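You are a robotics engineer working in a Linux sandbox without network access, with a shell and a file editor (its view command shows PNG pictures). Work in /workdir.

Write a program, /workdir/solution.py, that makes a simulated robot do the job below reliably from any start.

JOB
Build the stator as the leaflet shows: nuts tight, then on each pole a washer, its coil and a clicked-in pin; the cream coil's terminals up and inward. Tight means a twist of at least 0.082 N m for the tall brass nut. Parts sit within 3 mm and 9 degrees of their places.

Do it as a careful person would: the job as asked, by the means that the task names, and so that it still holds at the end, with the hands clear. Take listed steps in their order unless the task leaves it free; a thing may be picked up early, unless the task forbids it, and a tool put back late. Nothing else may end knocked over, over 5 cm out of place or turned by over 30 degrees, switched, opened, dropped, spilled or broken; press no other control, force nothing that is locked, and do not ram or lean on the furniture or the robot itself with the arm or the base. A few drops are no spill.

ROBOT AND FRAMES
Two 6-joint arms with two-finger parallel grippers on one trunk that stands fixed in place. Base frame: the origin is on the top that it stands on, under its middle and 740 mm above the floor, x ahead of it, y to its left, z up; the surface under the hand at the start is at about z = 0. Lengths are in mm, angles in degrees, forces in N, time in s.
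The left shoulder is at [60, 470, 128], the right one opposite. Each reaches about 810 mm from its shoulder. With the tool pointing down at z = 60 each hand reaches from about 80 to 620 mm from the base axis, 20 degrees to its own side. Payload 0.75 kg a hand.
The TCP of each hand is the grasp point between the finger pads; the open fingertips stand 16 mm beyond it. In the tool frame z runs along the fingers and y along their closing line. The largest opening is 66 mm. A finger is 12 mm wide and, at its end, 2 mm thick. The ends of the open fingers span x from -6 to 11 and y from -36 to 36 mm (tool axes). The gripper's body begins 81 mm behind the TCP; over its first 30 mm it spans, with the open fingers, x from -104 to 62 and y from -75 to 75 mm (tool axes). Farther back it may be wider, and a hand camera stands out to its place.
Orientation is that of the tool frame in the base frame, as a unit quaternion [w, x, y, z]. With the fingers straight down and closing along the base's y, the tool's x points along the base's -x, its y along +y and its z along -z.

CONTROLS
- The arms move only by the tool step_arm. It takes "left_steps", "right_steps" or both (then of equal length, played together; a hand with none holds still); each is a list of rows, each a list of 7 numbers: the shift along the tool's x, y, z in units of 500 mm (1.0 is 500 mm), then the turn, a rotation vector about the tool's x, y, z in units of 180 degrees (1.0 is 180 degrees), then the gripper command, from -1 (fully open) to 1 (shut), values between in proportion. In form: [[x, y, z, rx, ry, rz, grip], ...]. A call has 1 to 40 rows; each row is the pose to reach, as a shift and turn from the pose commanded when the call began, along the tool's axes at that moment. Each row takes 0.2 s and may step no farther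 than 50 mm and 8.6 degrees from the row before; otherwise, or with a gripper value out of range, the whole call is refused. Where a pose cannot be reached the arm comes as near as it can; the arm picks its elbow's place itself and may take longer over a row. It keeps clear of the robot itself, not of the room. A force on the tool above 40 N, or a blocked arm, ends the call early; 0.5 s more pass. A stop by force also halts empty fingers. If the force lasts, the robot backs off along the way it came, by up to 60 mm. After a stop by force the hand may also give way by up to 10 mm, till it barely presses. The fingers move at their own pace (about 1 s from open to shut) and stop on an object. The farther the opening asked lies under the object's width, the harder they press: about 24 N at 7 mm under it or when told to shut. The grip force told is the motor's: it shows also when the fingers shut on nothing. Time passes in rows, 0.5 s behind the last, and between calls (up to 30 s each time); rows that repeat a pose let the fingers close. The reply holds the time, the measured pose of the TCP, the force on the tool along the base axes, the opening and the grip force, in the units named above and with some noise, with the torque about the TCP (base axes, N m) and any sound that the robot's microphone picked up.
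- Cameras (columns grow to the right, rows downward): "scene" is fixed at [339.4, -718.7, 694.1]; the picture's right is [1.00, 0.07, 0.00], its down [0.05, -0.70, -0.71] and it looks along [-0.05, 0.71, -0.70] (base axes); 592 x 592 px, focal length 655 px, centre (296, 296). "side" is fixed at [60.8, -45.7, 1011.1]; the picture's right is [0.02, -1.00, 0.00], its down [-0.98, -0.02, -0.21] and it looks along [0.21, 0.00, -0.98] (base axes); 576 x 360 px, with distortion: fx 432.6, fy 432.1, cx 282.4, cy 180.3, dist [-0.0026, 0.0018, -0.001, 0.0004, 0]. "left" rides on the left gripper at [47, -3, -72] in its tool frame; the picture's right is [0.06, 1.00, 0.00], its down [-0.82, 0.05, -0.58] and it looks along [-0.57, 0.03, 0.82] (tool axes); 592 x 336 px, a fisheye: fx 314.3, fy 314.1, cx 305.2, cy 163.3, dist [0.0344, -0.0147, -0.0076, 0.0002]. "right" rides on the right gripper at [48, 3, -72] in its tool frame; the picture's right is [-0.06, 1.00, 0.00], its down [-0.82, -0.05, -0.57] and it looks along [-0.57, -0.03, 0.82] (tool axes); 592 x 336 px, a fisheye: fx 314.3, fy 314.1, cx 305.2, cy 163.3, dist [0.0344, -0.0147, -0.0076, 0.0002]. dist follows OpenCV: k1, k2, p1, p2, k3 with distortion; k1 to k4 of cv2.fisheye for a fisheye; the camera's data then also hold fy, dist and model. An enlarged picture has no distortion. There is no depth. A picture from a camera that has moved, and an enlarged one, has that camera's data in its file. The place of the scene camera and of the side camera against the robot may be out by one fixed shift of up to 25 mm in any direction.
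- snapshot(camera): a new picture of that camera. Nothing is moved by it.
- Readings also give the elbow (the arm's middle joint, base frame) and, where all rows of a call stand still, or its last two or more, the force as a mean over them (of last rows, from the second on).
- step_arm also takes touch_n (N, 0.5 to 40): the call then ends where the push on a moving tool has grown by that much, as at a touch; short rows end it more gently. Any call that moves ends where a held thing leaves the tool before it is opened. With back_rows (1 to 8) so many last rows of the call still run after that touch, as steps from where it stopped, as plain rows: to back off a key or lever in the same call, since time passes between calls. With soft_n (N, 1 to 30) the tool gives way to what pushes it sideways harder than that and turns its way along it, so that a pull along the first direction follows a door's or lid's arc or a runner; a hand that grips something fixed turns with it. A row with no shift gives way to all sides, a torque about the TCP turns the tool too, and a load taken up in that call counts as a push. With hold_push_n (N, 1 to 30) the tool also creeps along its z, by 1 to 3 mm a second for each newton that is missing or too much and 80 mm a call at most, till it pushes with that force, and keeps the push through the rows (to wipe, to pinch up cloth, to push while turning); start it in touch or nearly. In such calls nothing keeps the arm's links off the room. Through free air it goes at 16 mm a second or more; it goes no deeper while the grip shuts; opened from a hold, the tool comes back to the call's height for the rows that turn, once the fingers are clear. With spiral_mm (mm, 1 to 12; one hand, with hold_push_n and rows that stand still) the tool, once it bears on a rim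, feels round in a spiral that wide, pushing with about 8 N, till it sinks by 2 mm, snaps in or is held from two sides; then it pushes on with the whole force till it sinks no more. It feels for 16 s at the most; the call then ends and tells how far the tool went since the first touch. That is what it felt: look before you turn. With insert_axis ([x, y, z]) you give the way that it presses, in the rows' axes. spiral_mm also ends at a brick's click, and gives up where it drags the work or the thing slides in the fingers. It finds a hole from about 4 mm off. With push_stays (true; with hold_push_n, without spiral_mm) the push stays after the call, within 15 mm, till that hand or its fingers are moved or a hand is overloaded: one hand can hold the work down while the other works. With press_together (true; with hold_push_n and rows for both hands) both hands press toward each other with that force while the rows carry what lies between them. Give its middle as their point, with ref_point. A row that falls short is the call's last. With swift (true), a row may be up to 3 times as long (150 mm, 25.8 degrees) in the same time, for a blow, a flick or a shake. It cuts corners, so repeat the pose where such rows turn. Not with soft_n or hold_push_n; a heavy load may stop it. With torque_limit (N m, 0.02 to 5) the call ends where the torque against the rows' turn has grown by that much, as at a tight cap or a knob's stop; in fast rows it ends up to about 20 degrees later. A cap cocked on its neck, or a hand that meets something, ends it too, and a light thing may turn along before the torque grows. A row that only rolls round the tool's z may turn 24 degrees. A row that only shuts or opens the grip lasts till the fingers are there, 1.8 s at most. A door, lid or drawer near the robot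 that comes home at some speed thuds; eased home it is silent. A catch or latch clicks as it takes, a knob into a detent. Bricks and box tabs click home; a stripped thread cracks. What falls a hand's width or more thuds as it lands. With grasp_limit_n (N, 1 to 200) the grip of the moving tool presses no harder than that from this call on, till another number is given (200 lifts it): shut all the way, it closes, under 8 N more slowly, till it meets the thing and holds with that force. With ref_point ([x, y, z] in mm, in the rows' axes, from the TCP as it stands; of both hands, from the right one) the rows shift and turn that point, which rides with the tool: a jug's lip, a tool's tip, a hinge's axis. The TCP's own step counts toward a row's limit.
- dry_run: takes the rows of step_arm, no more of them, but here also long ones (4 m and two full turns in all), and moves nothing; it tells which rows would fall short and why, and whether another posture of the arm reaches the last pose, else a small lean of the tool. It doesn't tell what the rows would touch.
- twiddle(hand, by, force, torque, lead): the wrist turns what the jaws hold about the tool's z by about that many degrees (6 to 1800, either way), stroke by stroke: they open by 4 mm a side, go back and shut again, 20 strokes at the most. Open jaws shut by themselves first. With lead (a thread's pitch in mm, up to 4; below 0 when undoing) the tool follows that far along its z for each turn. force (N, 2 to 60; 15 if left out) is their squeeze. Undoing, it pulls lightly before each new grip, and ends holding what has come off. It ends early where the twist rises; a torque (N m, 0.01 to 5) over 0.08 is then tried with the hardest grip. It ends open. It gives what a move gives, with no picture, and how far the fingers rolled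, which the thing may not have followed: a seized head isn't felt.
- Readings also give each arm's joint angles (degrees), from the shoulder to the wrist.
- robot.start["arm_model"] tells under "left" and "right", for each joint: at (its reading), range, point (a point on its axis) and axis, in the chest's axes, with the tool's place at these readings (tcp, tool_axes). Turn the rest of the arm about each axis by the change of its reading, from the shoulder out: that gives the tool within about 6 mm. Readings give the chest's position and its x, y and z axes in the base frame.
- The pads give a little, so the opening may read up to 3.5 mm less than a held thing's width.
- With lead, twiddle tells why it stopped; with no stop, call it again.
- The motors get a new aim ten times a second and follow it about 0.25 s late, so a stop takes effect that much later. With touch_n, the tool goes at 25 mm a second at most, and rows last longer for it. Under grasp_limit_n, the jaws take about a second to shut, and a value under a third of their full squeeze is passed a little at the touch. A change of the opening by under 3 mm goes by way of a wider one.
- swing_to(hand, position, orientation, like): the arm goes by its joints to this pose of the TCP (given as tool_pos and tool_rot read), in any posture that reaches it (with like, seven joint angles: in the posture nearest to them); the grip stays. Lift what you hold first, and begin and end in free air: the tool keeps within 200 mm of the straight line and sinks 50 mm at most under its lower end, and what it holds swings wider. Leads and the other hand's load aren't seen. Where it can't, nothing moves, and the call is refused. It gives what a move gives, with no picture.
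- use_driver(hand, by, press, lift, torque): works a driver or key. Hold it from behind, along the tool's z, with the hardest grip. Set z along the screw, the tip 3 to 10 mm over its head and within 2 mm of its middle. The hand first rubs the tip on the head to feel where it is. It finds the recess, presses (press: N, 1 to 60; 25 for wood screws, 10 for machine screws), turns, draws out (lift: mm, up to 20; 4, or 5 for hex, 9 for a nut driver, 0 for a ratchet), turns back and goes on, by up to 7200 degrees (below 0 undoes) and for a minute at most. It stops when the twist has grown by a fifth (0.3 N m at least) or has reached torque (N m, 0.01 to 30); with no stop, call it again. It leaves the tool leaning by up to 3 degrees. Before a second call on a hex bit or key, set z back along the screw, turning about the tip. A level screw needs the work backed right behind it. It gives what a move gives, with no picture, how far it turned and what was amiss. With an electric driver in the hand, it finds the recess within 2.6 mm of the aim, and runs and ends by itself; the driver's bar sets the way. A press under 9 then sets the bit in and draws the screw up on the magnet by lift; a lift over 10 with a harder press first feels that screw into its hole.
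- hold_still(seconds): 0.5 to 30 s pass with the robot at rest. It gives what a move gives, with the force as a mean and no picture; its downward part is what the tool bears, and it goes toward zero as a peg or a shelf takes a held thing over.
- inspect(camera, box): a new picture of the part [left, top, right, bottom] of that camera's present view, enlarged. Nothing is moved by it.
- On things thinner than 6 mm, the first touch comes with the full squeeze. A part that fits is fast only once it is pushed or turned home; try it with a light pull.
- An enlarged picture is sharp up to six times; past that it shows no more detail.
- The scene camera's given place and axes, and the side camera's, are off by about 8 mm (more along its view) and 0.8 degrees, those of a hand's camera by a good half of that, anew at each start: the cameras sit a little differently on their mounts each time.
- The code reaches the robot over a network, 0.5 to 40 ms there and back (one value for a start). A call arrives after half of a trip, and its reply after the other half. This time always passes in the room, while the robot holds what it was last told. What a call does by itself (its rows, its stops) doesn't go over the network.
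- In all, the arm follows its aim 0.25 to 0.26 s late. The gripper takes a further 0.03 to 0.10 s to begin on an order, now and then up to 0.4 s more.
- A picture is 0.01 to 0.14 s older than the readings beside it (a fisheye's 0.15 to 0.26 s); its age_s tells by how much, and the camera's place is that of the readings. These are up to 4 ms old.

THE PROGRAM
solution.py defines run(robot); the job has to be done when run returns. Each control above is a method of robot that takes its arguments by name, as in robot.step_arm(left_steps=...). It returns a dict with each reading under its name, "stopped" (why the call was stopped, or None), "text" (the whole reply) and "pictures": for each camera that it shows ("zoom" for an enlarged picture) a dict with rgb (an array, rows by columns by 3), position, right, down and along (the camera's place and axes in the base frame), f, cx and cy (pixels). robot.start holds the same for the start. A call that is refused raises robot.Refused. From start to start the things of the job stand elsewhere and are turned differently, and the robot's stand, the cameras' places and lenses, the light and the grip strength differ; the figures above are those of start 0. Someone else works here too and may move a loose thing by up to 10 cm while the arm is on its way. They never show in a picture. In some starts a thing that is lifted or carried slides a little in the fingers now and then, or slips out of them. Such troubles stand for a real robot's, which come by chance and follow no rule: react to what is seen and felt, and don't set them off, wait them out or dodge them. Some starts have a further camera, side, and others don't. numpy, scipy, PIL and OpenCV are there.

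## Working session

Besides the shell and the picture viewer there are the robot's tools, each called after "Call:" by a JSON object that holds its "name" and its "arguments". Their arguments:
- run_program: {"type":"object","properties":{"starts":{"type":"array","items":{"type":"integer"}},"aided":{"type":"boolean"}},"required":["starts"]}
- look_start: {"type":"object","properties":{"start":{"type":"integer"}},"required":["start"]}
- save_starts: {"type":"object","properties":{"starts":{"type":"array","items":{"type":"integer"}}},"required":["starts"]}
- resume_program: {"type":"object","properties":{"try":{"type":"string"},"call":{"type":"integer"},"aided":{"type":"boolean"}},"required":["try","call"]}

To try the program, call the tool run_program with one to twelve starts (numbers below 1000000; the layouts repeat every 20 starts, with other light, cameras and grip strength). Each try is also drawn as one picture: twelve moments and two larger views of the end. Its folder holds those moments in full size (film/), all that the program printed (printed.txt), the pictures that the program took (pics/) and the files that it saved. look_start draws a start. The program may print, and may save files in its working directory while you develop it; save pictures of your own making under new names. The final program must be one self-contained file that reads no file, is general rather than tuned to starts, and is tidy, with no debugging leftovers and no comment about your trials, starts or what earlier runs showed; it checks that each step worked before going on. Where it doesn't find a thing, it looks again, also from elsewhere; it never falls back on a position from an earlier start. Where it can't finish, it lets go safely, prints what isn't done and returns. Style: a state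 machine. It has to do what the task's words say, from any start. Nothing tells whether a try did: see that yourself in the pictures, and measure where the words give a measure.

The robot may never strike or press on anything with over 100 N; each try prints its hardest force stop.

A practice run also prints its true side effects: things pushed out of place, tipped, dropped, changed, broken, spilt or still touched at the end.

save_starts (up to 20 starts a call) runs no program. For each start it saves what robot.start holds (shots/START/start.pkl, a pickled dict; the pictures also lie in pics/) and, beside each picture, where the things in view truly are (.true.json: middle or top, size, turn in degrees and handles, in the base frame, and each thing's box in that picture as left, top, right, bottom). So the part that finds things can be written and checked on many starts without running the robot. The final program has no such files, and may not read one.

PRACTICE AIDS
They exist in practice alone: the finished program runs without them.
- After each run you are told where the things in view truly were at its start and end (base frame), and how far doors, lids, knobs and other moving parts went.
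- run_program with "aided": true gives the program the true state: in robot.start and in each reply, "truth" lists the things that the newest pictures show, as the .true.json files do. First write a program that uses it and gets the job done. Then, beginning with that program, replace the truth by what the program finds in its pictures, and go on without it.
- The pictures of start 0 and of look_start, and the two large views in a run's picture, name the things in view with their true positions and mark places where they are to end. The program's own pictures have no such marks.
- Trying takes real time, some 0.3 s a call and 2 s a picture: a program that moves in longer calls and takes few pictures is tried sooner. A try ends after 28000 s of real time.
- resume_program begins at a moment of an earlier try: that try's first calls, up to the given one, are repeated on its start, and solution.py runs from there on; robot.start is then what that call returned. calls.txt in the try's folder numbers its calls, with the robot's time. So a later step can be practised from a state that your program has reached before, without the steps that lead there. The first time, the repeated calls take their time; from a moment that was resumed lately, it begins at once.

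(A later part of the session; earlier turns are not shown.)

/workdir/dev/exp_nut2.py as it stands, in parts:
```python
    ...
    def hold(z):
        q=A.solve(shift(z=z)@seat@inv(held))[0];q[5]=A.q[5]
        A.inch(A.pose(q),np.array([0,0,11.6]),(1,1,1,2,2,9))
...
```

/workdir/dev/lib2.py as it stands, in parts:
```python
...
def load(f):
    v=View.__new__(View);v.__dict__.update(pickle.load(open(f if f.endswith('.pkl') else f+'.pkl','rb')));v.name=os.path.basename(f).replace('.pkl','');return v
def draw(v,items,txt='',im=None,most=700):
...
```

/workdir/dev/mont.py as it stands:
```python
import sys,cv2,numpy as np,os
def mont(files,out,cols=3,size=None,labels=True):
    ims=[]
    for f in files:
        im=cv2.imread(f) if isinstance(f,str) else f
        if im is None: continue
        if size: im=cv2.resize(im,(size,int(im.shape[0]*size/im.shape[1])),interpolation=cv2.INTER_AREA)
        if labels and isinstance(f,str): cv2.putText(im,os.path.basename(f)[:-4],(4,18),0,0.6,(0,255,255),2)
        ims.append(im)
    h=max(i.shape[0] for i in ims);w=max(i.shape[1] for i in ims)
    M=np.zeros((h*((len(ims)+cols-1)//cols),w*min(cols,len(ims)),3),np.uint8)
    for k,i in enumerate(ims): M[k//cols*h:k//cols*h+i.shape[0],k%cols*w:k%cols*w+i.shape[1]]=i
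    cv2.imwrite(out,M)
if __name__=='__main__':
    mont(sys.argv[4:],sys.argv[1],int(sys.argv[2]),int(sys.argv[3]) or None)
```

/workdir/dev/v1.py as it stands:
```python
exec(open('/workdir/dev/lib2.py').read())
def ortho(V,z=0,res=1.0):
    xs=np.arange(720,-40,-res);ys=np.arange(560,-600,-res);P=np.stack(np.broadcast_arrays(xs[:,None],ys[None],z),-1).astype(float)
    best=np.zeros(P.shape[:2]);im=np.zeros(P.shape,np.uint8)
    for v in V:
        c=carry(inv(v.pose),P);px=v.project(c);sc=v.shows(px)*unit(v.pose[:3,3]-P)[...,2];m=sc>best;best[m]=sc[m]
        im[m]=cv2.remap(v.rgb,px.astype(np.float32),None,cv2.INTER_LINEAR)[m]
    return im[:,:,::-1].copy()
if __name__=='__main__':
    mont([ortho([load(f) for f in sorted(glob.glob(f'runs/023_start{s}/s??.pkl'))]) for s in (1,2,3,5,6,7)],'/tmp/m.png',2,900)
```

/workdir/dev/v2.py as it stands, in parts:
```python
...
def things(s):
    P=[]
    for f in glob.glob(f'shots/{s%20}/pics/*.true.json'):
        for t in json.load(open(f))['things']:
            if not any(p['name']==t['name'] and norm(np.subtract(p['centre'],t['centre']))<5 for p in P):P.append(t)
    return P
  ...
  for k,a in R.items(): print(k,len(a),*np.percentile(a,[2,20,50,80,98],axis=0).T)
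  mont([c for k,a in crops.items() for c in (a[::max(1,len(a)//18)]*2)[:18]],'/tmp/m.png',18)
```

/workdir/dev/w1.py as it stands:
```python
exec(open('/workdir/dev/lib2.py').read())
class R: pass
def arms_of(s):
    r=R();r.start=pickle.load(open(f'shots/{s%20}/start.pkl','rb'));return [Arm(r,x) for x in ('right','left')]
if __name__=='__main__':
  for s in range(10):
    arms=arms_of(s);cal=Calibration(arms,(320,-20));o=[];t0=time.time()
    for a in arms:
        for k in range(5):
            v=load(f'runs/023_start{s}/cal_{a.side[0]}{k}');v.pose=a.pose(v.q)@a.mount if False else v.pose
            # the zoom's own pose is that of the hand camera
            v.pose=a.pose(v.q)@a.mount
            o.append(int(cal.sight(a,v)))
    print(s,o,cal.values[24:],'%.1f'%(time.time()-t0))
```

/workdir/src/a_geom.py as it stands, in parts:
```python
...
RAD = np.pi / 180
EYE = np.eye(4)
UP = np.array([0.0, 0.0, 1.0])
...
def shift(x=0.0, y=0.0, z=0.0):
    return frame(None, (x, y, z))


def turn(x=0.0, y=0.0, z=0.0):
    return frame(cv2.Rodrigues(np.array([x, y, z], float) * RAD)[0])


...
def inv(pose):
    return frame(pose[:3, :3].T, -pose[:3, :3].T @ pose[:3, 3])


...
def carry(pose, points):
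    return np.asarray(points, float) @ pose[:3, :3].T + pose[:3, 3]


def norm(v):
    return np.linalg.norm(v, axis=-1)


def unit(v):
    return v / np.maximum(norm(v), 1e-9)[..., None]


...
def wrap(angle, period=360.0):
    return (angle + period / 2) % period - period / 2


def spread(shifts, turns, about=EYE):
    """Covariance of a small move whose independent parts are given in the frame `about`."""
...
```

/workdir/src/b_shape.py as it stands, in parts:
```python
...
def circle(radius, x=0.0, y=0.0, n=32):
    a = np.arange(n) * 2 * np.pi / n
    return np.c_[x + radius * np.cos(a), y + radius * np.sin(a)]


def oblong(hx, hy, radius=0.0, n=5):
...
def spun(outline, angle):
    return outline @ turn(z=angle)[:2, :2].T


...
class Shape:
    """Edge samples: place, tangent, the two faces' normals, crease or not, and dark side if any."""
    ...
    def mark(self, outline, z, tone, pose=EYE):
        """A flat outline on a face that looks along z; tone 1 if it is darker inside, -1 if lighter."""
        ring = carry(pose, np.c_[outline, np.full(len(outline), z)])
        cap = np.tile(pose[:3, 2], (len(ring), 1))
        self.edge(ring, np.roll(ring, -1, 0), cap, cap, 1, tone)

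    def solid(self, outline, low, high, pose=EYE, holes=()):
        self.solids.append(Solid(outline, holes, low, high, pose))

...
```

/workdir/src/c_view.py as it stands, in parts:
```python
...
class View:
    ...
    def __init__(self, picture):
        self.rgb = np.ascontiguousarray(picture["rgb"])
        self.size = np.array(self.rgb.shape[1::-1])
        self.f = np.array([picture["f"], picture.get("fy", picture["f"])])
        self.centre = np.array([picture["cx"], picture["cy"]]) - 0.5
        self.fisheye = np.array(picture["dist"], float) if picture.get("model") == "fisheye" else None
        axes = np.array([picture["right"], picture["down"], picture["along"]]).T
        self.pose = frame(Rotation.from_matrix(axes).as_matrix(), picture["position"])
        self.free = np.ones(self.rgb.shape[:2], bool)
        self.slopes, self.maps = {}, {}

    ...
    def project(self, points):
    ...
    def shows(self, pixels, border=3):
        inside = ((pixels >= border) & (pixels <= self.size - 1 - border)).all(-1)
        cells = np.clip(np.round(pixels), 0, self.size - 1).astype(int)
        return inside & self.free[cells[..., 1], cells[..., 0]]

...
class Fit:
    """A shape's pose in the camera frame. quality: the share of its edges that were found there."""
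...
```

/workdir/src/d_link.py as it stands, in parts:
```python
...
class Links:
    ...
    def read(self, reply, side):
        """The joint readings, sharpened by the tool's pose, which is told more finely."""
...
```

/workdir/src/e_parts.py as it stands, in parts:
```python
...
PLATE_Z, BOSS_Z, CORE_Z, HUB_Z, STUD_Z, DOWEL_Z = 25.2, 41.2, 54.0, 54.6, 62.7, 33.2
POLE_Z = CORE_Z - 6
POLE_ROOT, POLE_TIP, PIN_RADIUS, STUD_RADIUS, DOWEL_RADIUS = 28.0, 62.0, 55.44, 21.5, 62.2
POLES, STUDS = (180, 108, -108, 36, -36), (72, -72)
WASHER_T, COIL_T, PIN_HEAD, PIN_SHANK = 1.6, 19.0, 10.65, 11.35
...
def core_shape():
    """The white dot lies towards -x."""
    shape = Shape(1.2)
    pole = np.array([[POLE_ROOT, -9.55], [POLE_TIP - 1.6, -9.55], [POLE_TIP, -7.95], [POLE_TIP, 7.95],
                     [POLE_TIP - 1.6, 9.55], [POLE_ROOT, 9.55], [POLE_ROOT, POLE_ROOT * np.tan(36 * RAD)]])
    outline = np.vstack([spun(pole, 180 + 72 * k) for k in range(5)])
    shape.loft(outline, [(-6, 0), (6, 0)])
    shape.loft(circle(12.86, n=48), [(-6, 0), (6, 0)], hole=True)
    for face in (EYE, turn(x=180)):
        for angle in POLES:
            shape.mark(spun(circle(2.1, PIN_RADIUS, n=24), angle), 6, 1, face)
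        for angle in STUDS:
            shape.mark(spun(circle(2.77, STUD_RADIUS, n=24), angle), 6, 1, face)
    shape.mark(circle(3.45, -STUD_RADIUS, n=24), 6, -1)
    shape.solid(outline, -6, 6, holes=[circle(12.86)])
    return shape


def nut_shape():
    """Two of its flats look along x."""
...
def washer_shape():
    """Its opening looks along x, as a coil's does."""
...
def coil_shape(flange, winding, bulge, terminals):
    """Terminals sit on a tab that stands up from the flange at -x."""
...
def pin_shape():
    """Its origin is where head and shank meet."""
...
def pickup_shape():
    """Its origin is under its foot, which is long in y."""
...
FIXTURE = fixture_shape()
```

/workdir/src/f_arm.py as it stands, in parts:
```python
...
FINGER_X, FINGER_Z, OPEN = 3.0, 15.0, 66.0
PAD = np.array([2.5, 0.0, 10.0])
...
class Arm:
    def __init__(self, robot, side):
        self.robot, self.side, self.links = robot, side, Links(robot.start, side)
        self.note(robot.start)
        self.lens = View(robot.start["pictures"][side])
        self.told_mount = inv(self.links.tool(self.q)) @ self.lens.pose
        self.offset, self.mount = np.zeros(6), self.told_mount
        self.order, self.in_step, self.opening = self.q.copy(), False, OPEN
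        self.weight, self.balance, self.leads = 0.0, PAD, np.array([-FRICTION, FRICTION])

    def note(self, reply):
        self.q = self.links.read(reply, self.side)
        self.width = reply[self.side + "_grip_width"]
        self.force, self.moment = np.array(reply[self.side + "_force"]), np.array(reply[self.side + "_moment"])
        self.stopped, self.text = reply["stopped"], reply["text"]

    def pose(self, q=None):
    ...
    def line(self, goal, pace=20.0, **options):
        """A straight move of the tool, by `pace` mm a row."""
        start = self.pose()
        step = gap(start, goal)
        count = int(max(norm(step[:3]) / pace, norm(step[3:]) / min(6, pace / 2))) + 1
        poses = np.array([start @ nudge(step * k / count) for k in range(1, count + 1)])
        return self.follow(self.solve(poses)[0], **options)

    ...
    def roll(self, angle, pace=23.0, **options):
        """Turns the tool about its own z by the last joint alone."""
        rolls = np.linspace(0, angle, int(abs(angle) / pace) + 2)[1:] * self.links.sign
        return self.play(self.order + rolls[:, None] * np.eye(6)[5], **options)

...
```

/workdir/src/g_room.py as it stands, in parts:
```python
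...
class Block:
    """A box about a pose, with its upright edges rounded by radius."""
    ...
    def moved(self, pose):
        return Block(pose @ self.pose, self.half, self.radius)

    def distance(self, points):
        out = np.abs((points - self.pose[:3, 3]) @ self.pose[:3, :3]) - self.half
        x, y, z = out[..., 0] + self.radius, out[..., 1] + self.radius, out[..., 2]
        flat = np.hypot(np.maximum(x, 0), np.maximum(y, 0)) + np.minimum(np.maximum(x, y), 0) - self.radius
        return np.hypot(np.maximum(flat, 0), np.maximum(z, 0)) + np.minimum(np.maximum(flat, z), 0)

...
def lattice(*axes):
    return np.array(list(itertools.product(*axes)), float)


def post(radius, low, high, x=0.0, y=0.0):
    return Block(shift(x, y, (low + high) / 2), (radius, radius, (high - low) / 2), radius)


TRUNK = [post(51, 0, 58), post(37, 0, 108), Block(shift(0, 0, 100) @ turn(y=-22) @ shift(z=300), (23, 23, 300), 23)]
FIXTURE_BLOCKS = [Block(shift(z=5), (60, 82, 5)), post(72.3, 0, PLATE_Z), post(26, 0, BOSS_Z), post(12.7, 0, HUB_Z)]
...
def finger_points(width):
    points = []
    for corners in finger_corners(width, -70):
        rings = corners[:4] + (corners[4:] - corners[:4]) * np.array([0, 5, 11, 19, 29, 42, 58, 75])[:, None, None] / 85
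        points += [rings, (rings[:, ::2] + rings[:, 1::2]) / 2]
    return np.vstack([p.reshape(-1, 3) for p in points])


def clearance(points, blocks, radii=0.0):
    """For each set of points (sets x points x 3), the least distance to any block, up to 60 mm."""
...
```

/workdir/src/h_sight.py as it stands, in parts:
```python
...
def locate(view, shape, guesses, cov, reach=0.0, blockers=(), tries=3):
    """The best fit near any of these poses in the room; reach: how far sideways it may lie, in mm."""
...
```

```bash
cd /workdir; python3 - <<'E'
p='src/e_parts.py';s=open(p).read()
s=s.replace('''    for face in (EYE, turn(x=180)):
        for angle in POLES:
            shape.mark(spun(circle(2.1, PIN_RADIUS, n=24), angle), 6, 1, face)
        for angle in STUDS:
            shape.mark(spun(circle(2.77, STUD_RADIUS, n=24), angle), 6, 1, face)
    shape.mark(circle(3.45, -STUD_RADIUS, n=24), 6, -1)
''','''    shape.spacing = 0.5
    for angle in POLES:
        shape.mark(spun(circle(2.1, PIN_RADIUS, n=24), angle), 6, 1)
    for angle in STUDS:
        shape.mark(spun(circle(2.77, STUD_RADIUS, n=24), angle), 6, 1)
    shape.mark(circle(3.45, -STUD_RADIUS, n=24), 6, -1)
''')
open(p,'w').write(s)
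p='src/f_arm.py';s=open(p).read()
s=s.replace('''        self.stopped, self.text = reply["stopped"], reply["text"]
''','''        self.stopped = reply["stopped"]
        self.clicks += any(sound in reply["text"].partition("heard:")[2][:60] for sound in ("snap", "click"))
''').replace('''        self.note(robot.start)
''','''        self.clicks = 0
        self.note(robot.start)
''')
open(p,'w').write(s)
E
cat > src/i_kit.py <<'E'
# ---------------------------------------------------------------------------------------------
# The kinds of part: how each looks, rests, is held and goes in. Then the steps of the leaflet.
# ---------------------------------------------------------------------------------------------

OUTWARD = np.array([1.0, 0.0, 0.0])
ALONG_X, ALONG_Y = turn(z=90), EYE


class Hold:
    """A point of a part between the pads, the closing line, the width there and how deep the point lies."""

    def __init__(self, point, line, width, depth, cost=0.0, beside=PAD[0], pushes_only=False):
        self.width, self.cost, self.pushes_only = width, cost, pushes_only
        self.grips = [shift(*point) @ line @ turn(z=side) @ turn(y=tilt) @ shift(-beside, 0, depth - FINGER_Z)
                      for side in (0, 180) for tilt in np.arange(0, 360, 7.5)]


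class Way:
    """How a part goes to its seat: against `out`, led by its point `tip`, engaged over the last `entry` mm.
    aim: the slack in mm and degrees where it enters; home: how many mm short it may stay; push: N."""

    def __init__(self, out, tip, entry, aim, home, push):
        self.out, self.tip, self.entry, self.aim, self.home, self.push = out, -tip * out, entry, aim, home, push

    def at(self, seat, depth):
        return seat @ shift(*depth * self.out)


class Kind:
    """rests: poses on a level support, the usual one first; it can be set down in those of `stands`.
    tint: ranges of hue, saturation and brightness; turns and flips: its symmetries."""

    def __init__(self, name, shape, blocks, holds, way, rests, stands, tint,
                 turns=1, flips=False, lookalikes=1, weight=0.0):
        self.name, self.shape, self.blocks, self.way = name, shape, blocks, way
        self.rests, self.stands, self.tint, self.weight = rests, [rests[k] for k in stands], tint, weight
        self.twins = np.array([turn(z=360 * k / turns) @ turn(x=180 * flip)
                               for flip in range(1 + flips) for k in range(turns)])
        self.lookalikes = [turn(z=360 * k / lookalikes) for k in range(1, lookalikes)]
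        self.corners = np.vstack([block.corners() for block in blocks])
        self.middle = blocks[0].pose[:3, 3] if len(blocks) < 3 else np.zeros(3)
        self.size = norm(self.corners - self.middle).max()
        pairs = [(grip, hold) for hold in holds for grip in hold.grips
                 if clearance(carry(grip, finger_points(hold.width + 2.5))[None], blocks)[0] > 0.3]
        self.grips, self.holds = np.array([grip for grip, _ in pairs]), [hold for _, hold in pairs]

    def stances(self, rest, step):
        """The rest turned in steps about the upright, but for turns that look the same."""
        poses = []
        for yaw in np.arange(0, 360, step):
            pose = turn(z=yaw) @ rest
            if not any(np.abs(other @ self.twins - pose).max((1, 2)).min() < 1e-6 for other in poses):
                poses.append(pose)
        return poses

    def nearest_twin(self, pose, like):
        poses = pose @ self.twins
        return poses[(poses[:, :3, :3] * like[:3, :3]).sum((1, 2)).argmax()]


class Part:
    def __init__(self, kind, pose):
        self.kind, self.pose, self.seat = kind, pose, None

    def blocks(self):
        return [block.moved(self.pose) for block in self.kind.blocks]


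class Seat:
    """A part's place, in the core's frame or else in the fixture's."""

    def __init__(self, kind, place, on_core=True):
        self.kind, self.place, self.on_core = kind, place, on_core
        self.part, self.done, self.tries = None, False, 0


def coil_kind(name, flange, winding, bulge, height, tint, terminals=False):
    return Kind(name, coil_shape(flange, winding, bulge, terminals),
                [Block(EYE, (COIL_T / 2, 18.4, height))] + [Block(shift(-8.8, 0, 18), (1.5, 9, 3.6))] * terminals,
                [Hold((x, 0, 0), ALONG_Y, 37.0, 2.5) for x in (-2.5, 2.5)] + [Hold((0, 0, 0), ALONG_X, COIL_T, 1.5, 3)],
                Way(OUTWARD, COIL_T / 2, 32.4, (1.5, 0.8, 0.45, 1.5, 2, 2), 0.8, 5),
                [shift(z=height), shift(z=COIL_T / 2) @ turn(y=-90), shift(z=18.5) @ turn(x=90)]
                + [shift(z=COIL_T / 2) @ turn(y=90), shift(z=18.5) @ turn(x=-90)] * terminals, [0, 1], tint,
                turns=2 - terminals, flips=not terminals, lookalikes=1 + terminals)


CORE = Kind("core", core_shape(),
            [Block(turn(z=a) @ shift(x), (half, wide, 6)) for a in POLES for x, half, wide in ((14, 14, 20.3), (45, 17, 9.55))],
            [Hold(carry(turn(z=a), (37, 0, 0.7)), turn(z=a), 19.1, depth, cost) for a in POLES
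             for depth, cost in ((4.3, 0), (2.3, 1))],
            Way(UP, 6, STUD_Z - POLE_Z + 6, (0.4, 0.4, 1.5, 0.7, 0.7, 0.8), 1.5, 3),
            [shift(z=6)], [0], None, lookalikes=5, weight=5.2)
NUT = Kind("nut", nut_shape(), [Block(turn(z=a), (6, 3.46, 6)) for a in (0, 60, 120)],
           [Hold((0, 0, 2), ALONG_X, 12.0, 3.5, 0.3, beside=0), Hold((0, 0, 1), ALONG_X, 12.0, 2.5),
            Hold((0, 0, 0), ALONG_Y, 13.9, 1.5, 4)],
           Way(UP, 6, STUD_Z - CORE_Z, (0.45, 0.45, 1.3, 1.2, 1.2, 5), 1.5, 1),
           [shift(z=6), shift(z=6) @ turn(y=90)], [0], ((33, 55), (0.42, 1), (0.2, 9)), turns=6, flips=True)
WASHER = Kind("washer", washer_shape(), [Block(EYE, (WASHER_T / 2, 17.3, 13.3))],
              [Hold((0, 0, z), ALONG_Y, 34.6, 2, z / 5) for z in (0, 3)]
              + [Hold((5, 0, 0), ALONG_Y, 34.6, 2, pushes_only=True)],
              Way(OUTWARD, WASHER_T / 2, POLE_TIP - POLE_ROOT, (1.5, 0.8, 0.45, 1.5, 2, 2), 2.3, 3),
              [shift(z=18.5), shift(z=WASHER_T / 2) @ turn(y=90)], [], ((-25, 12), (0.33, 1), (0.15, 9)), turns=2, flips=True)
CREAM = coil_kind("cream coil", (18.0, 14.4), (18.6, 14.6), 0.9, 14.45, ((27, 58), (0.09, 0.33), (0.85, 9)), True)
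COPPER = coil_kind("copper coil", (18.5, 14.8), (17.95, 14.2), 0.0, 14.95, ((13, 27), (0.42, 1), (0.25, 9)))
GREEN = coil_kind("green coil", (18.45, 14.7), (18.6, 15.15), 1.25, 15.1, ((100, 170), (0.3, 1), (0.15, 9)))
PIN = Kind("pin", pin_shape(), [post(6, 0, PIN_HEAD), post(2, -PIN_SHANK, 0)],
           [Hold((0, 0, 5.3), ALONG_Y, 12.0, 1.5)],
           Way(UP, PIN_SHANK, PIN_SHANK, (0.35, 0.35, 1.2, 1.5, 1.5, 5), 1.2, 22),
           [shift(z=PIN_SHANK), shift(z=6) @ turn(y=90), shift(z=PIN_HEAD) @ turn(x=180)], [1],
           ((37, 58), (0.5, 1), (0.3, 9)), turns=12)
PICKUP = Kind("pickup", pickup_shape(), [Block(shift(z=13.5), (6.45, 8.9, 13.5)), Block(shift(z=1.5), (6.5, 19, 1.5))],
              [Hold((0, 0, 17.5), ALONG_Y, 17.9, 1.5)],
              Way(UP, 0, DOWEL_Z - PLATE_Z, (0.35, 0.35, 1.2, 1, 1.5, 1), 1.8, 9),
              [EYE, shift(z=6.5) @ turn(y=90)], [0], ((-180, 180), (0, 0.4), (0, 0.62)), turns=2)
KINDS = [GREEN, WASHER, COPPER, CREAM, NUT, PIN, CORE, PICKUP]


def leaflet_steps():
    def on_poles(kind, poles, radius, height=0.0):
        return [Seat(kind, turn(z=angle) @ shift(radius, 0, height)) for angle in poles]

    coil_radius = POLE_ROOT + WASHER_T + COIL_T / 2
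    return [[Seat(CORE, shift(z=POLE_Z), on_core=False)],
            on_poles(NUT, STUDS, STUD_RADIUS, 12),
            on_poles(WASHER, POLES, POLE_ROOT + WASHER_T / 2),
            on_poles(CREAM, POLES[:1], coil_radius),
            on_poles(COPPER, POLES[1:3], coil_radius),
            on_poles(GREEN, POLES[3:], coil_radius),
            on_poles(PIN, POLES, PIN_RADIUS, 6),
            [Seat(PICKUP, shift(DOWEL_RADIUS, 0, PLATE_Z), on_core=False)]]


E
cat > src/j_bench.py <<'E'
# ---------------------------------------------------------------------------------------------
# The bench: what is known to stand on it, and how things are found in pictures.
# ---------------------------------------------------------------------------------------------

LEAFLET_HALF, LEAFLET_LEAN, RACK_Z, CLUTTER_Z = 215.0, 25.0, 13.0, 32.0
WOOD = ((24, 38), (0.3, 1), (0.35, 9))
SURE = 0.5  # share of a shape's edges that must be seen for it to count as found


def leaning(foot, half):
    """A board that leans away from the robot on this foot line."""
    return Block(foot @ turn(y=LEAFLET_LEAN) @ shift(50, 0, 170), (50, half, 170))


def resting(pose, about=None, shifts=(1.5, 1.5, 0.8), turns=(1.5, 1.5, 4)):
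    """The doubt about a pose that lies level: in the room's axes, about its origin or another point."""
    return spread(shifts, turns, inv(pose) @ shift(*(pose[:3, 3] if about is None else about)))


def within(tones, tint):
    return np.all([(tones[..., k] >= low) & (tones[..., k] <= high) for k, (low, high) in enumerate(tint)], 0)


def chart(views, layer, xs, ys, z):
    """A map at the height z of some layer of the pictures, each cell from the one that sees it most steeply."""
    cells = np.stack(np.broadcast_arrays(xs[:, None], ys, z), -1).astype(float)
    best, out = np.zeros(cells.shape[:2]), np.zeros(cells.shape[:2], np.float32)
    for view in views:
        pixels = view.pixels(cells)
        steep = view.shows(pixels, 15) * unit(view.pose[:3, 3] - cells)[..., 2]
        values = layer(view, lambda image: cv2.remap(np.float32(image), np.float32(pixels), None, cv2.INTER_LINEAR))
        out, best = np.where(steep > best, values, out), np.maximum(steep, best)
    return out


class Bench:
    def __init__(self, arms):
        self.arms, self.parts, self.racks, self.false_finds = arms, [], [], []
        self.fixture, self.core = None, None
        self.leaflet, self.boards = None, [leaning(shift(400), 900)]

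    def seat_pose(self, seat):
        return (self.core.pose if seat.on_core else self.fixture) @ seat.place

    def furniture(self):
        fixture = [] if self.fixture is None else [block.moved(self.fixture) for block in FIXTURE_BLOCKS]
        return TRUNK + self.boards + self.racks + fixture

    def blocks(self, skip=None):
        return self.furniture() + [block for part in self.parts if part is not skip for block in part.blocks()]

    def obstacles(self, skip=None):
        """What a hand on its way keeps clear of: also a layer of things that may have been missed."""
        return self.blocks(skip) + [Block(shift(300), (500, 900, CLUTTER_Z if self.parts else 75))]

    def blockers(self, point, skip=None):
        """The shapes that may hide something near a point."""
        shapes = [(part.kind.shape, part.pose) for part in self.parts
                  if part is not skip and norm(part.pose[:3, 3] - point) < part.kind.size + 65]
        for rack in self.racks:
            if rack.distance(point) < 10:
                slab = Shape(1)
                slab.solid(oblong(*rack.half[:2]), -rack.half[2], rack.half[2])
                shapes.append((slab, rack.pose))
        return shapes + [(FIXTURE, self.fixture)] * int(norm(self.fixture[:3, 3] - point) < 140)

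    def grounds(self, point):
        """Heights of the level tops on which a thing at this place may lie."""
        tops = self.racks + [block.moved(self.fixture) for block in FIXTURE_BLOCKS[:3]]
        tops += self.core.blocks() if self.core else []
        sure, maybe = 0.0, []
        for block in tops:
            top, off = block.pose[2, 3] + block.half[2], block.distance(np.r_[point[:2], block.pose[2, 3]])
            sure = max(sure, top) if off < -2 else sure
            maybe += [top] * int(off < 4)
        return [top for top in [0.0] + maybe if top >= sure]

    def find_leaflet(self, views):
        """Its foot is the long line behind the fixture at which the picture gets lighter."""
        def rise(view, lookup):
            light = cv2.blur(lookup(np.log(view.rgb.mean(2) + 8)), (3, 3))
            return np.clip(np.roll(light, -3, 0) - np.roll(light, 3, 0), -0.2, 0.2)

        xs, ys = self.fixture[0, 3] + np.arange(66, 300, 2.0), self.fixture[1, 3] + np.arange(-400, 400, 2.0)
        rises, best = chart(views, rise, xs, ys, 3.0), 0.08
        for yaw in np.arange(-10, 10.5):
            rows = np.arange(len(xs))[:, None] - np.tan(yaw * RAD) * (np.arange(len(ys)) - len(ys) / 2)
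            lines = cv2.blur(rises[np.clip(np.round(rows).astype(int), 0, len(xs) - 1), np.arange(len(ys))],
                             (int(LEAFLET_HALF - 5), 3), borderType=cv2.BORDER_CONSTANT)
            row, column = np.unravel_index(lines.argmax(), lines.shape)
            if lines.max() > best:
                best, self.leaflet = lines.max(), shift(xs[0] + 2 * rows[row, column], ys[column]) @ turn(z=yaw)
        if self.leaflet is not None:
            beyond = [leaning(shift(470, self.fixture[1, 3] + side * 730), 300) for side in (1, -1)]
            self.boards = [leaning(self.leaflet, LEAFLET_HALF), leaning(shift(680), 900), *beyond]

    def find_racks(self, views):
        xs, ys = np.arange(0, 640, 2.0), self.fixture[1, 3] + np.arange(-420, 380, 2.0)
        wood = chart(views, lambda view, lookup: lookup(within(self.tones(view), WOOD)), xs, ys, RACK_Z) > 0.5
        wood = cv2.morphologyEx(np.uint8(wood), cv2.MORPH_CLOSE, np.ones((6, 6), np.uint8))
        wood = cv2.morphologyEx(wood, cv2.MORPH_OPEN, cv2.getStructuringElement(cv2.MORPH_ELLIPSE, (11, 11)))
        for contour in cv2.findContours(wood, cv2.RETR_EXTERNAL, cv2.CHAIN_APPROX_SIMPLE)[0]:
            (column, row), (wide, long), angle = cv2.minAreaRect(contour)
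            if max(wide, long) > 40:
                pose = shift(xs[0] + 2 * row, ys[0] + 2 * column, RACK_Z / 2) @ turn(z=-angle)
                self.racks.append(Block(pose, (long + 1, wide + 1, RACK_Z / 2)))

    def tones(self, view):
        """Hue, saturation and brightness against the table's own colour; brightness is -1 off the bench."""
        if view.tones is None:
            eye = view.pose[:3, 3]
            rays = view.rays(np.stack(np.meshgrid(*map(np.arange, view.size)), -1)) @ view.pose[:3, :3].T
            points = eye + rays * (eye[2] / np.maximum(-rays[..., 2:], 0.05))
            bench = view.free & (np.abs(points[..., :2] - [320, self.fixture[1, 3]]) < [340, 480]).all(-1)
            for block in [post(110, -1, 1, *arm.links.shoulder[:2]) for arm in self.arms] + TRUNK[:1]:
                bench &= block.distance(points) > 0.1
            if self.leaflet is not None:
                back = inv(self.leaflet @ turn(y=LEAFLET_LEAN))
                start, ends = carry(back, eye), carry(back, points)
                hits = start + (ends - start) * (start[0] / np.minimum(start[0] - ends[..., :1], -1e-6))
                bench &= (ends[..., 0] < 0) | (np.abs(hits[..., 1]) > LEAFLET_HALF)
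            image = cv2.GaussianBlur(view.rgb, (0, 0), 1).astype(np.float32)
            view.tones = cv2.cvtColor(image / np.float32(np.median(image[bench | ~bench.any()], 0) + 1), cv2.COLOR_RGB2HSV)
            view.tones[..., 0] = wrap(view.tones[..., 0])
            view.tones[~bench, 2] = -1
        return view.tones

    def blobs(self, view, kind):
        """Patches of a kind's tint that no known thing accounts for: their worth and ray in the room."""
        tones, scale = self.tones(view).copy(), view.f[0] / view.pose[2, 3]
        if kind is PICKUP:
            around = cv2.medianBlur(np.uint8(np.clip(np.abs(tones[..., 2]) * 100, 20, 255)), int(25 * scale) * 2 + 1)
            tones[..., 2] *= 100 / around
        mask = np.uint8(within(tones, kind.tint))
        known = [block for part in self.parts for block in part.blocks() if part.kind is not CORE or kind.tint[1][0] < 0.2]
        for block in known + (self.racks if kind in (NUT, PIN) else []) * 0:
            corners = carry(inv(view.pose), Block(block.pose, block.half + 1.5).corners())
            if corners[:, 2].min() > 20:
                cv2.fillConvexPoly(mask, cv2.convexHull(np.int32(view.project(corners))), 0)
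        if kind is not WASHER:
            mask = cv2.morphologyEx(mask, cv2.MORPH_OPEN, np.ones((int(2 * scale) + 1,) * 2, np.uint8))
        mask = cv2.morphologyEx(mask, cv2.MORPH_CLOSE, np.ones((int(3 * scale) + 1,) * 2, np.uint8))
        _, _, boxes, middles = cv2.connectedComponentsWithStats(mask)
        for box, middle in zip(boxes[1:], middles[1:]):
            ray = view.pose[:3, :3] @ view.rays(middle)
            area = box[4] * (ray[2] * scale) ** -2.0
            if 0.05 < area / kind.size ** 2 < 6:
                whole = view.shows(middle + lattice((-1, 1), (-1, 1)) * kind.size * scale * 0.6).mean()
                yield -ray[2] * whole * min(area / kind.size ** 2, 0.5) ** 0.3, ray

    def recognise(self, view, kind, guesses, reach, skip=None):
        """The best fit of a kind near guesses that all lie level in the same way, told from its lookalikes."""
        blockers = self.blockers(guesses[0][:3, 3], skip)
        fit = locate(view, kind.shape, guesses, resting(guesses[0]), reach, blockers)
        if fit.quality > SURE - 0.15:
            others = [locate(view, kind.shape, [fit.pose @ twin], spread(0.7, 1), 0, blockers) for twin in kind.lookalikes]
            fit = max([fit] + others, key=lambda fit: fit.quality)
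        return fit

    def identify(self, view, kind, ray):
        """The best fit of a kind that rests somewhere along a ray."""
        eye, best = view.pose[:3, 3], Fit(EYE)
        for k, rest in enumerate(kind.rests):
            for top in (0.0, 10.0, RACK_Z, PLATE_Z, BOSS_Z, CORE_Z):
                point = eye + ray * (top + carry(rest, kind.middle)[2] - eye[2]) / ray[2]
                in_rack = kind is WASHER and k == 0
                if top == 0 if in_rack else np.abs(np.array(self.grounds(point)) - top).min() < 2:
                    guesses = [shift(*(point - carry(pose, kind.middle))) @ pose for pose in kind.stances(rest, 15)]
                    fit = self.recognise(view, kind, guesses, 0.45 * kind.size + 2)
                    fit.quality *= 0.93 if k else 1
                    best = fit if fit.quality > best.quality else best
            if best.quality > 0.8:
                break
        return best

    def sweep_for_core(self, view):
        pixels = lattice(*[np.linspace(0.17, 0.83, 4) * size for size in view.size])
        rays = view.rays(pixels) @ view.pose[:3, :3].T
        points = view.pose[:3, 3] + rays * ((6 - view.pose[2, 3]) / np.minimum(rays[:, 2:], -0.3))
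        guesses = [shift(*point) @ turn(z=yaw) for point in points for yaw in np.arange(0, 72, 9)]
        return self.recognise(view, CORE, guesses, 60)

    def is_new(self, kind, pose):
        point = carry(pose, kind.middle)
        taken = clearance(point[None, None], [block for part in self.parts for block in part.blocks()])[0] < 2
        return not taken and not any(other is kind and norm(point - at) < 8 for other, at in self.false_finds)

    def discover(self, kind, views, wanted):
        """Adds up to so many parts of a kind that these pictures show and that were not known."""
        fits = []
        if kind is CORE:
            fits = [fit for fit in map(self.sweep_for_core, views) if fit.count > 150]
        else:
            blobs = sorted(((worth, ray, view) for view in views for worth, ray in self.blobs(view, kind)), key=lambda b: -b[0])
            for _, ray, view in blobs[:12 * wanted + 12]:
                sure = [fit.pose for fit in fits if fit.quality > SURE + 0.2]
                if all(norm(np.cross(carry(pose, kind.middle) - view.pose[:3, 3], ray)) > 0.7 * kind.size for pose in sure):
                    fits.append(self.identify(view, kind, ray))
                    fits[-1].view=view
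        found = []
        self.dbg=fits
        for fit in sorted(fits, key=lambda fit: -fit.quality):
            if fit.quality > SURE and len(found) < wanted and self.is_new(kind, fit.pose):
                found.append(Part(kind, fit.pose))
                found[-1].fit=fit
                self.parts.append(found[-1])
        return found


E
sed -i 's/self.slopes, self.maps = {}, {}/self.slopes, self.maps, self.tones = {}, {}, None/' src/c_view.py
sed -i 's/v.name=os.path.basename/v.tones=None;v.name=os.path.basename/' dev/lib2.py
cat > dev/w2.py <<'E'
exec(open('/workdir/dev/w1.py').read().split("if __name__")[0])
exec(open('/workdir/dev/v2.py').read().split("if __name__")[0].split('\n',1)[1])
exec(open('/workdir/dev/v1.py').read().split("if __name__")[0].split('\n',1)[1])
COUNT={k:sum(len(st) for st in leaflet_steps() if st[0].kind is k) for k in KINDS}
def survey(s,run='023',verbose=True):
    V=[load(f) for f in sorted(glob.glob(f'runs/{run}_start{s}/s??.pkl'))]
    B=Bench(arms_of(s));B.fixture=V[0].F;t0=time.time();B.find_leaflet(V);B.find_racks(V)
    o=[]
    for k in KINDS:
        f=B.discover(k,V,COUNT[k]);rest=[x.quality for x in B.dbg if B.is_new(k,x.pose)]
        o.append('%s %s|%.0f'%(k.name[:3],','.join('%.0f'%(100*p.fit.quality) for p in f),100*max(rest+[0]))+('' if len(f)==COUNT[k] else ' MISSING'))
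    print(s,'%.0fs'%(time.time()-t0),' '.join(o),flush=True)
    return B,V
def plot(B,V):
    im=ortho(V,8)
    px=lambda p:np.int32(np.c_[560-p[:,1],720-p[:,0]])
    for b in B.racks+[b for p in B.parts for b in p.blocks()]: cv2.polylines(im,[cv2.convexHull(px(b.corners()))],1,(255,0,0),1)
    for p in B.parts: cv2.putText(im,p.kind.name[:3]+('' if p.pose[2,2]>.9 or p.pose[2,2]<-.9 and len(p.kind.twins)in(4,) else '*'),tuple(px(p.pose[None,:3,3])[0]+[12,0]),0,.6,(0,255,255),1)
    if B.leaflet is not None: cv2.polylines(im,[px(carry(B.leaflet,[[0,-215,0],[0,215,0]]))],0,(0,0,255),1)
    return im
if __name__=='__main__':
    ims=[]
    for s in map(int,sys.argv[2:]):
        B,V=survey(s,sys.argv[1]);ims.append(plot(B,V))
        pickle.dump(dict(F=B.fixture,leaflet=B.leaflet,boards=[b.__dict__ for b in B.boards],racks=[b.__dict__ for b in B.racks],parts=[(p.kind.name,p.pose) for p in B.parts]),open(f'/tmp/bench{s}.pkl','wb'))
        cv2.imwrite(f'/tmp/map{s}.png',ims[-1])
        for t in things(s):
            K=[k for k in KINDS if all(w in t['name'] for w in k.name.split())][0]
            d=[norm(p.pose[:2,3]-t['centre'][:2]) for p in B.parts if p.kind is K]
            if min(d+[99])>7: print('   off',t['name'],t['centre'],min(d+[99]))
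E
python3 dev/w2.py 023 0 1
```

```text
0 27s gre 78,69|0 was 90,89,68,66,63|42 cop 73,68|58 cre 88|82 nut 92,85|67 pin 77,71,71,69,65|63 cor 87|21 pic 76|60
   off cream source coil [180.0, -41.0, 18.0] 99
1 33s gre 76,59|0 was 98,85,83,78,70|0 cop 76,74|61 cre 88|70 nut 80,71|67 pin 82,79,76,72,66|65 cor 79|33 pic 76|68
```

```bash
cd /workdir; cat > dev/w3.py <<'E'
exec(open('/workdir/dev/w2.py').read().split("if __name__")[0])
ims=[]
for s in map(int,sys.argv[2:]):
    V=[load(f) for f in sorted(glob.glob(f'runs/{sys.argv[1]}_start{s}/s??.pkl'))]
    B=Bench(arms_of(s));B.fixture=V[0].F;B.find_leaflet(V);B.find_racks(V)
    for k in KINDS:
        f=B.discover(k,V,COUNT[k])
        if k is CORE: continue
        L=[p.fit for p in f][-2:]+sorted([x for x in B.dbg if B.is_new(k,x.pose) and x.quality>.4],key=lambda x:-x.quality)[:3]
        for i,x in enumerate(L):
            v=x.view;c=v.pixels(carry(x.pose,k.middle));im=draw(v,[(k.shape,x.pose)],most=90)
            im=cv2.resize(cv2.getRectSubPix(im,(110,110),tuple(map(float,c))),(165,165));cv2.putText(im,'%s%s %.0f n%d'%('+' if any(x is p.fit for p in f) else '',k.name[:3],100*x.quality,x.count),(2,14),0,.5,(0,255,255),1);ims.append(im)
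mont(ims,'/tmp/m.png',10)
E
python3 dev/w3.py 023 0 1
```

```text
Traceback (most recent call last):
  File "/workdir/dev/w3.py", line 1, in <module>
    exec(open('/workdir/dev/w2.py').read().split("if __name__")[0])
    ~~~~^^^^^^^^^^^^^^^^^^^^^^^^^^^^^^^^^^^^^^^^^^^^^^^^^^^^^^^^^^^
  File "<string>", line 1
    exec(open('/workdir/dev/w1.py').read().split("
                                                 ^
SyntaxError: unterminated string literal (detected at line 1)
```

View /tmp/m.png

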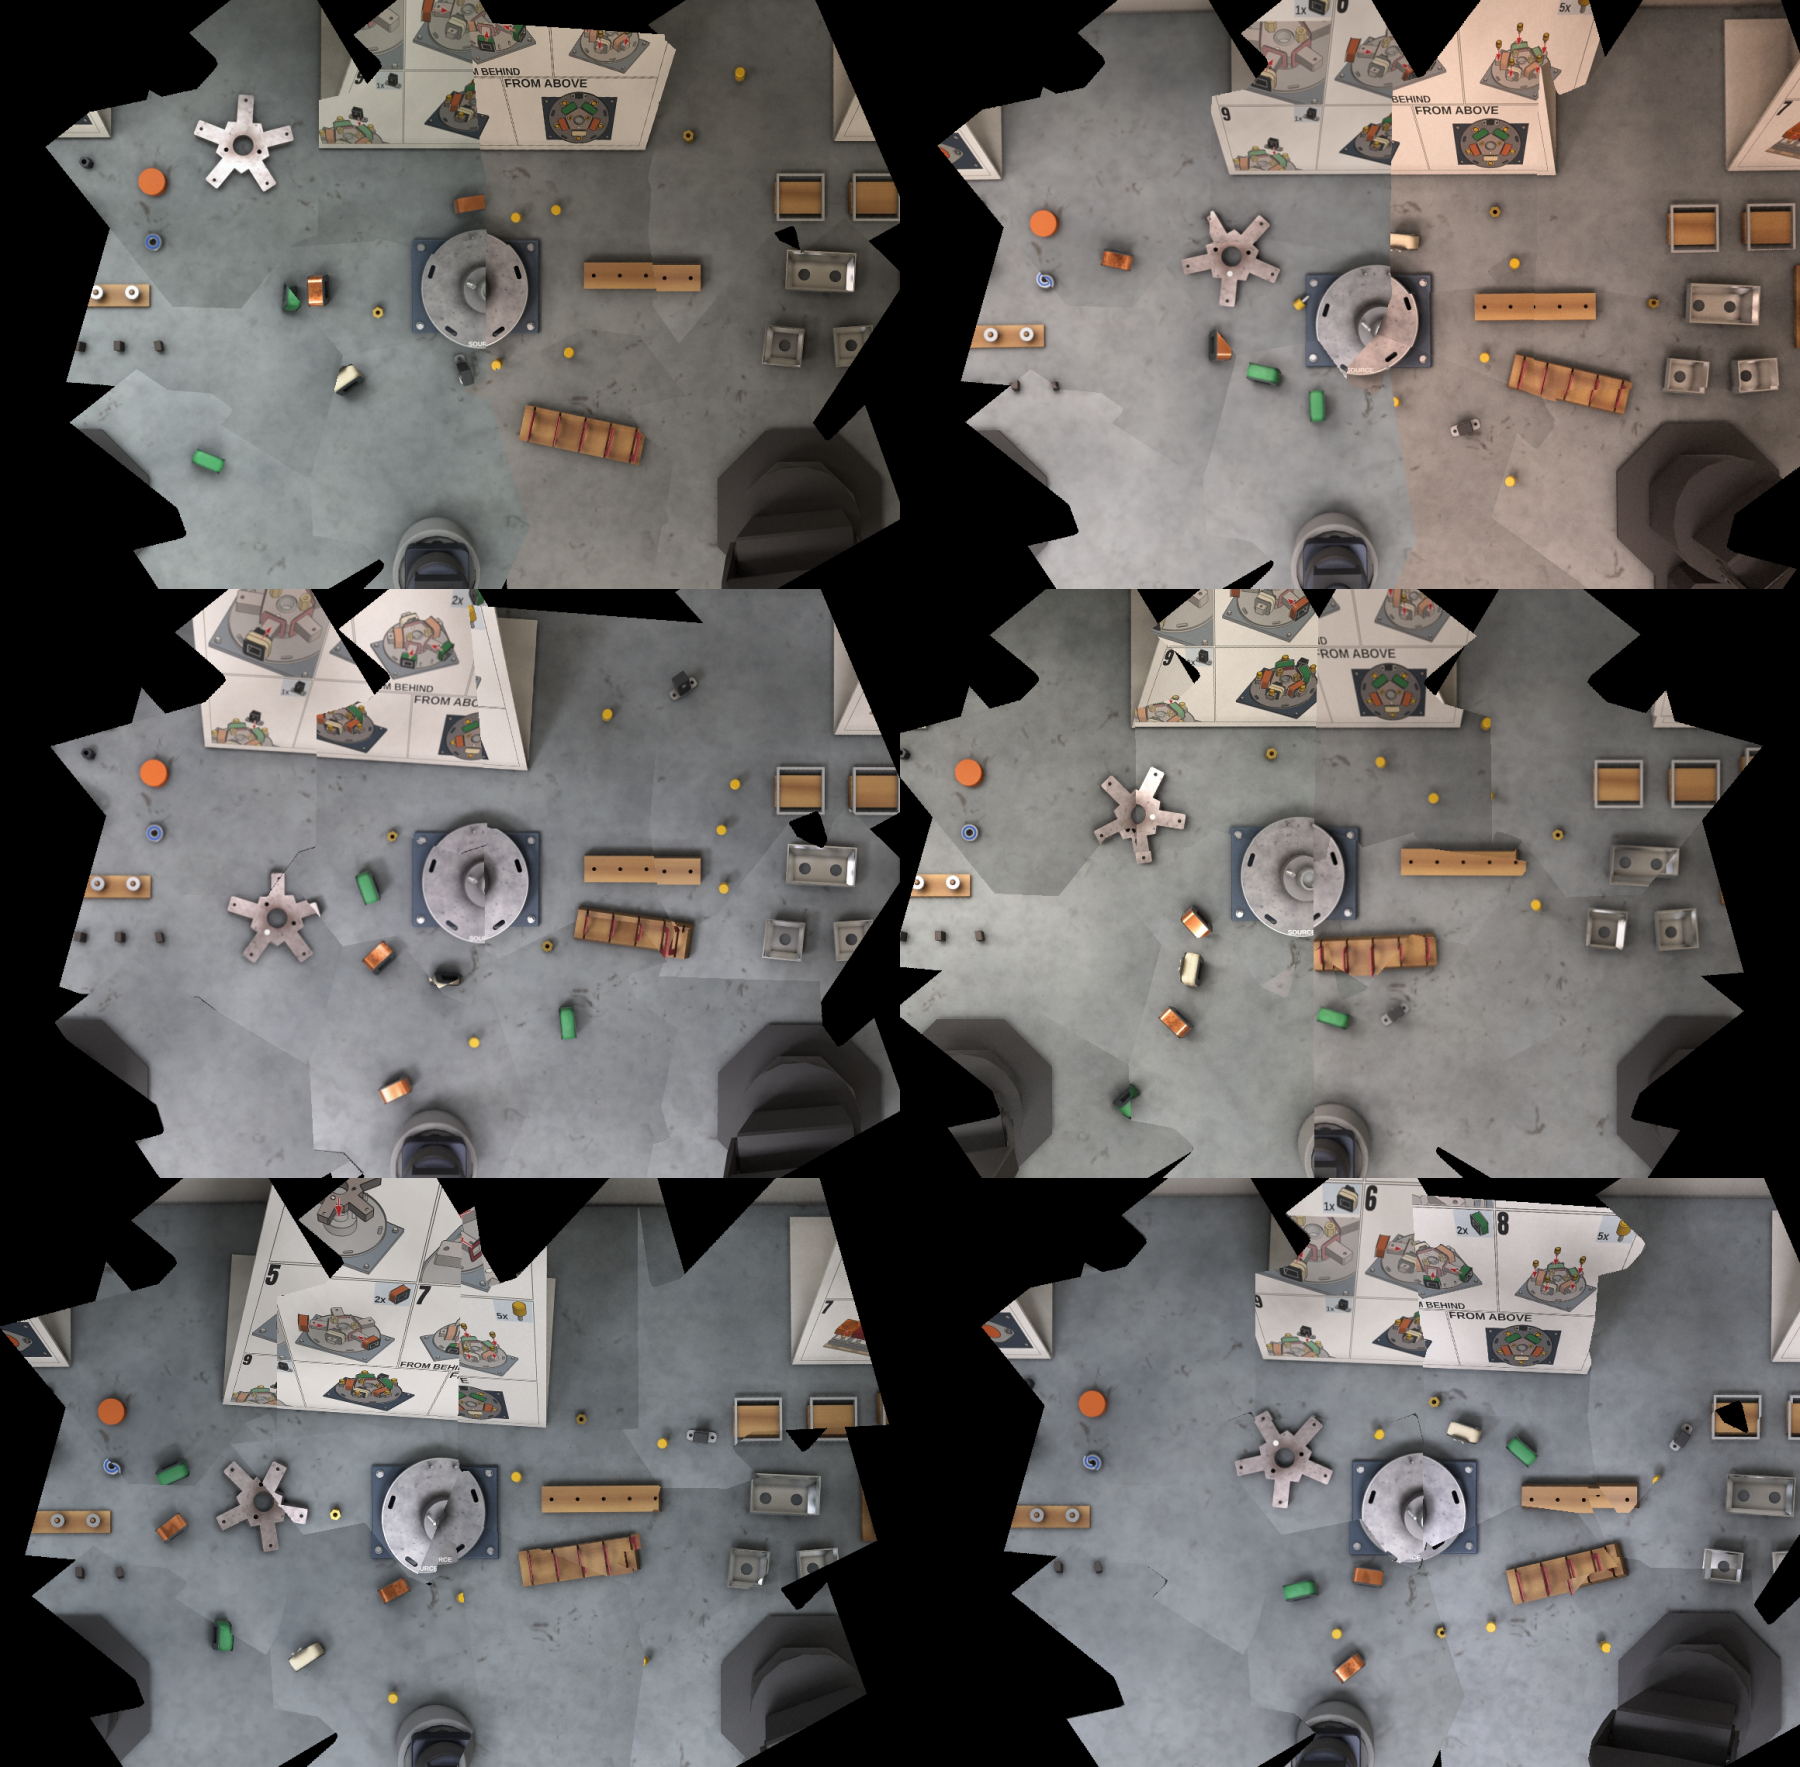

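```bash
cd /workdir; python3 - <<'E'
def body(f): return open(f).read().split("if __name__=='__main__'")[0]
o="exec(open('/workdir/dev/lib2.py').read())\n"
o+=body('dev/w1.py').split('\n',1)[1]+body('dev/v2.py').split('\n',1)[1]+body('dev/v1.py').split('\n',1)[1]
w=open('dev/w2.py').read()
o+=w[w.index('COUNT='):w.index("if __name__=='__main__':\n    ims")]
open('dev/lib3.py','w').write(o)
H="exec(open('/workdir/dev/lib3.py').read())\n"
open('dev/w2.py','w').write(H+w[w.index("if __name__=='__main__':\n    ims"):])
w=open('dev/w3.py').read().split('\n',1)[1];open('dev/w3.py','w').write(H+w)
E
rm /tmp/m.png; python3 dev/w3.py 023 0 1
```

```text
(no output)
```

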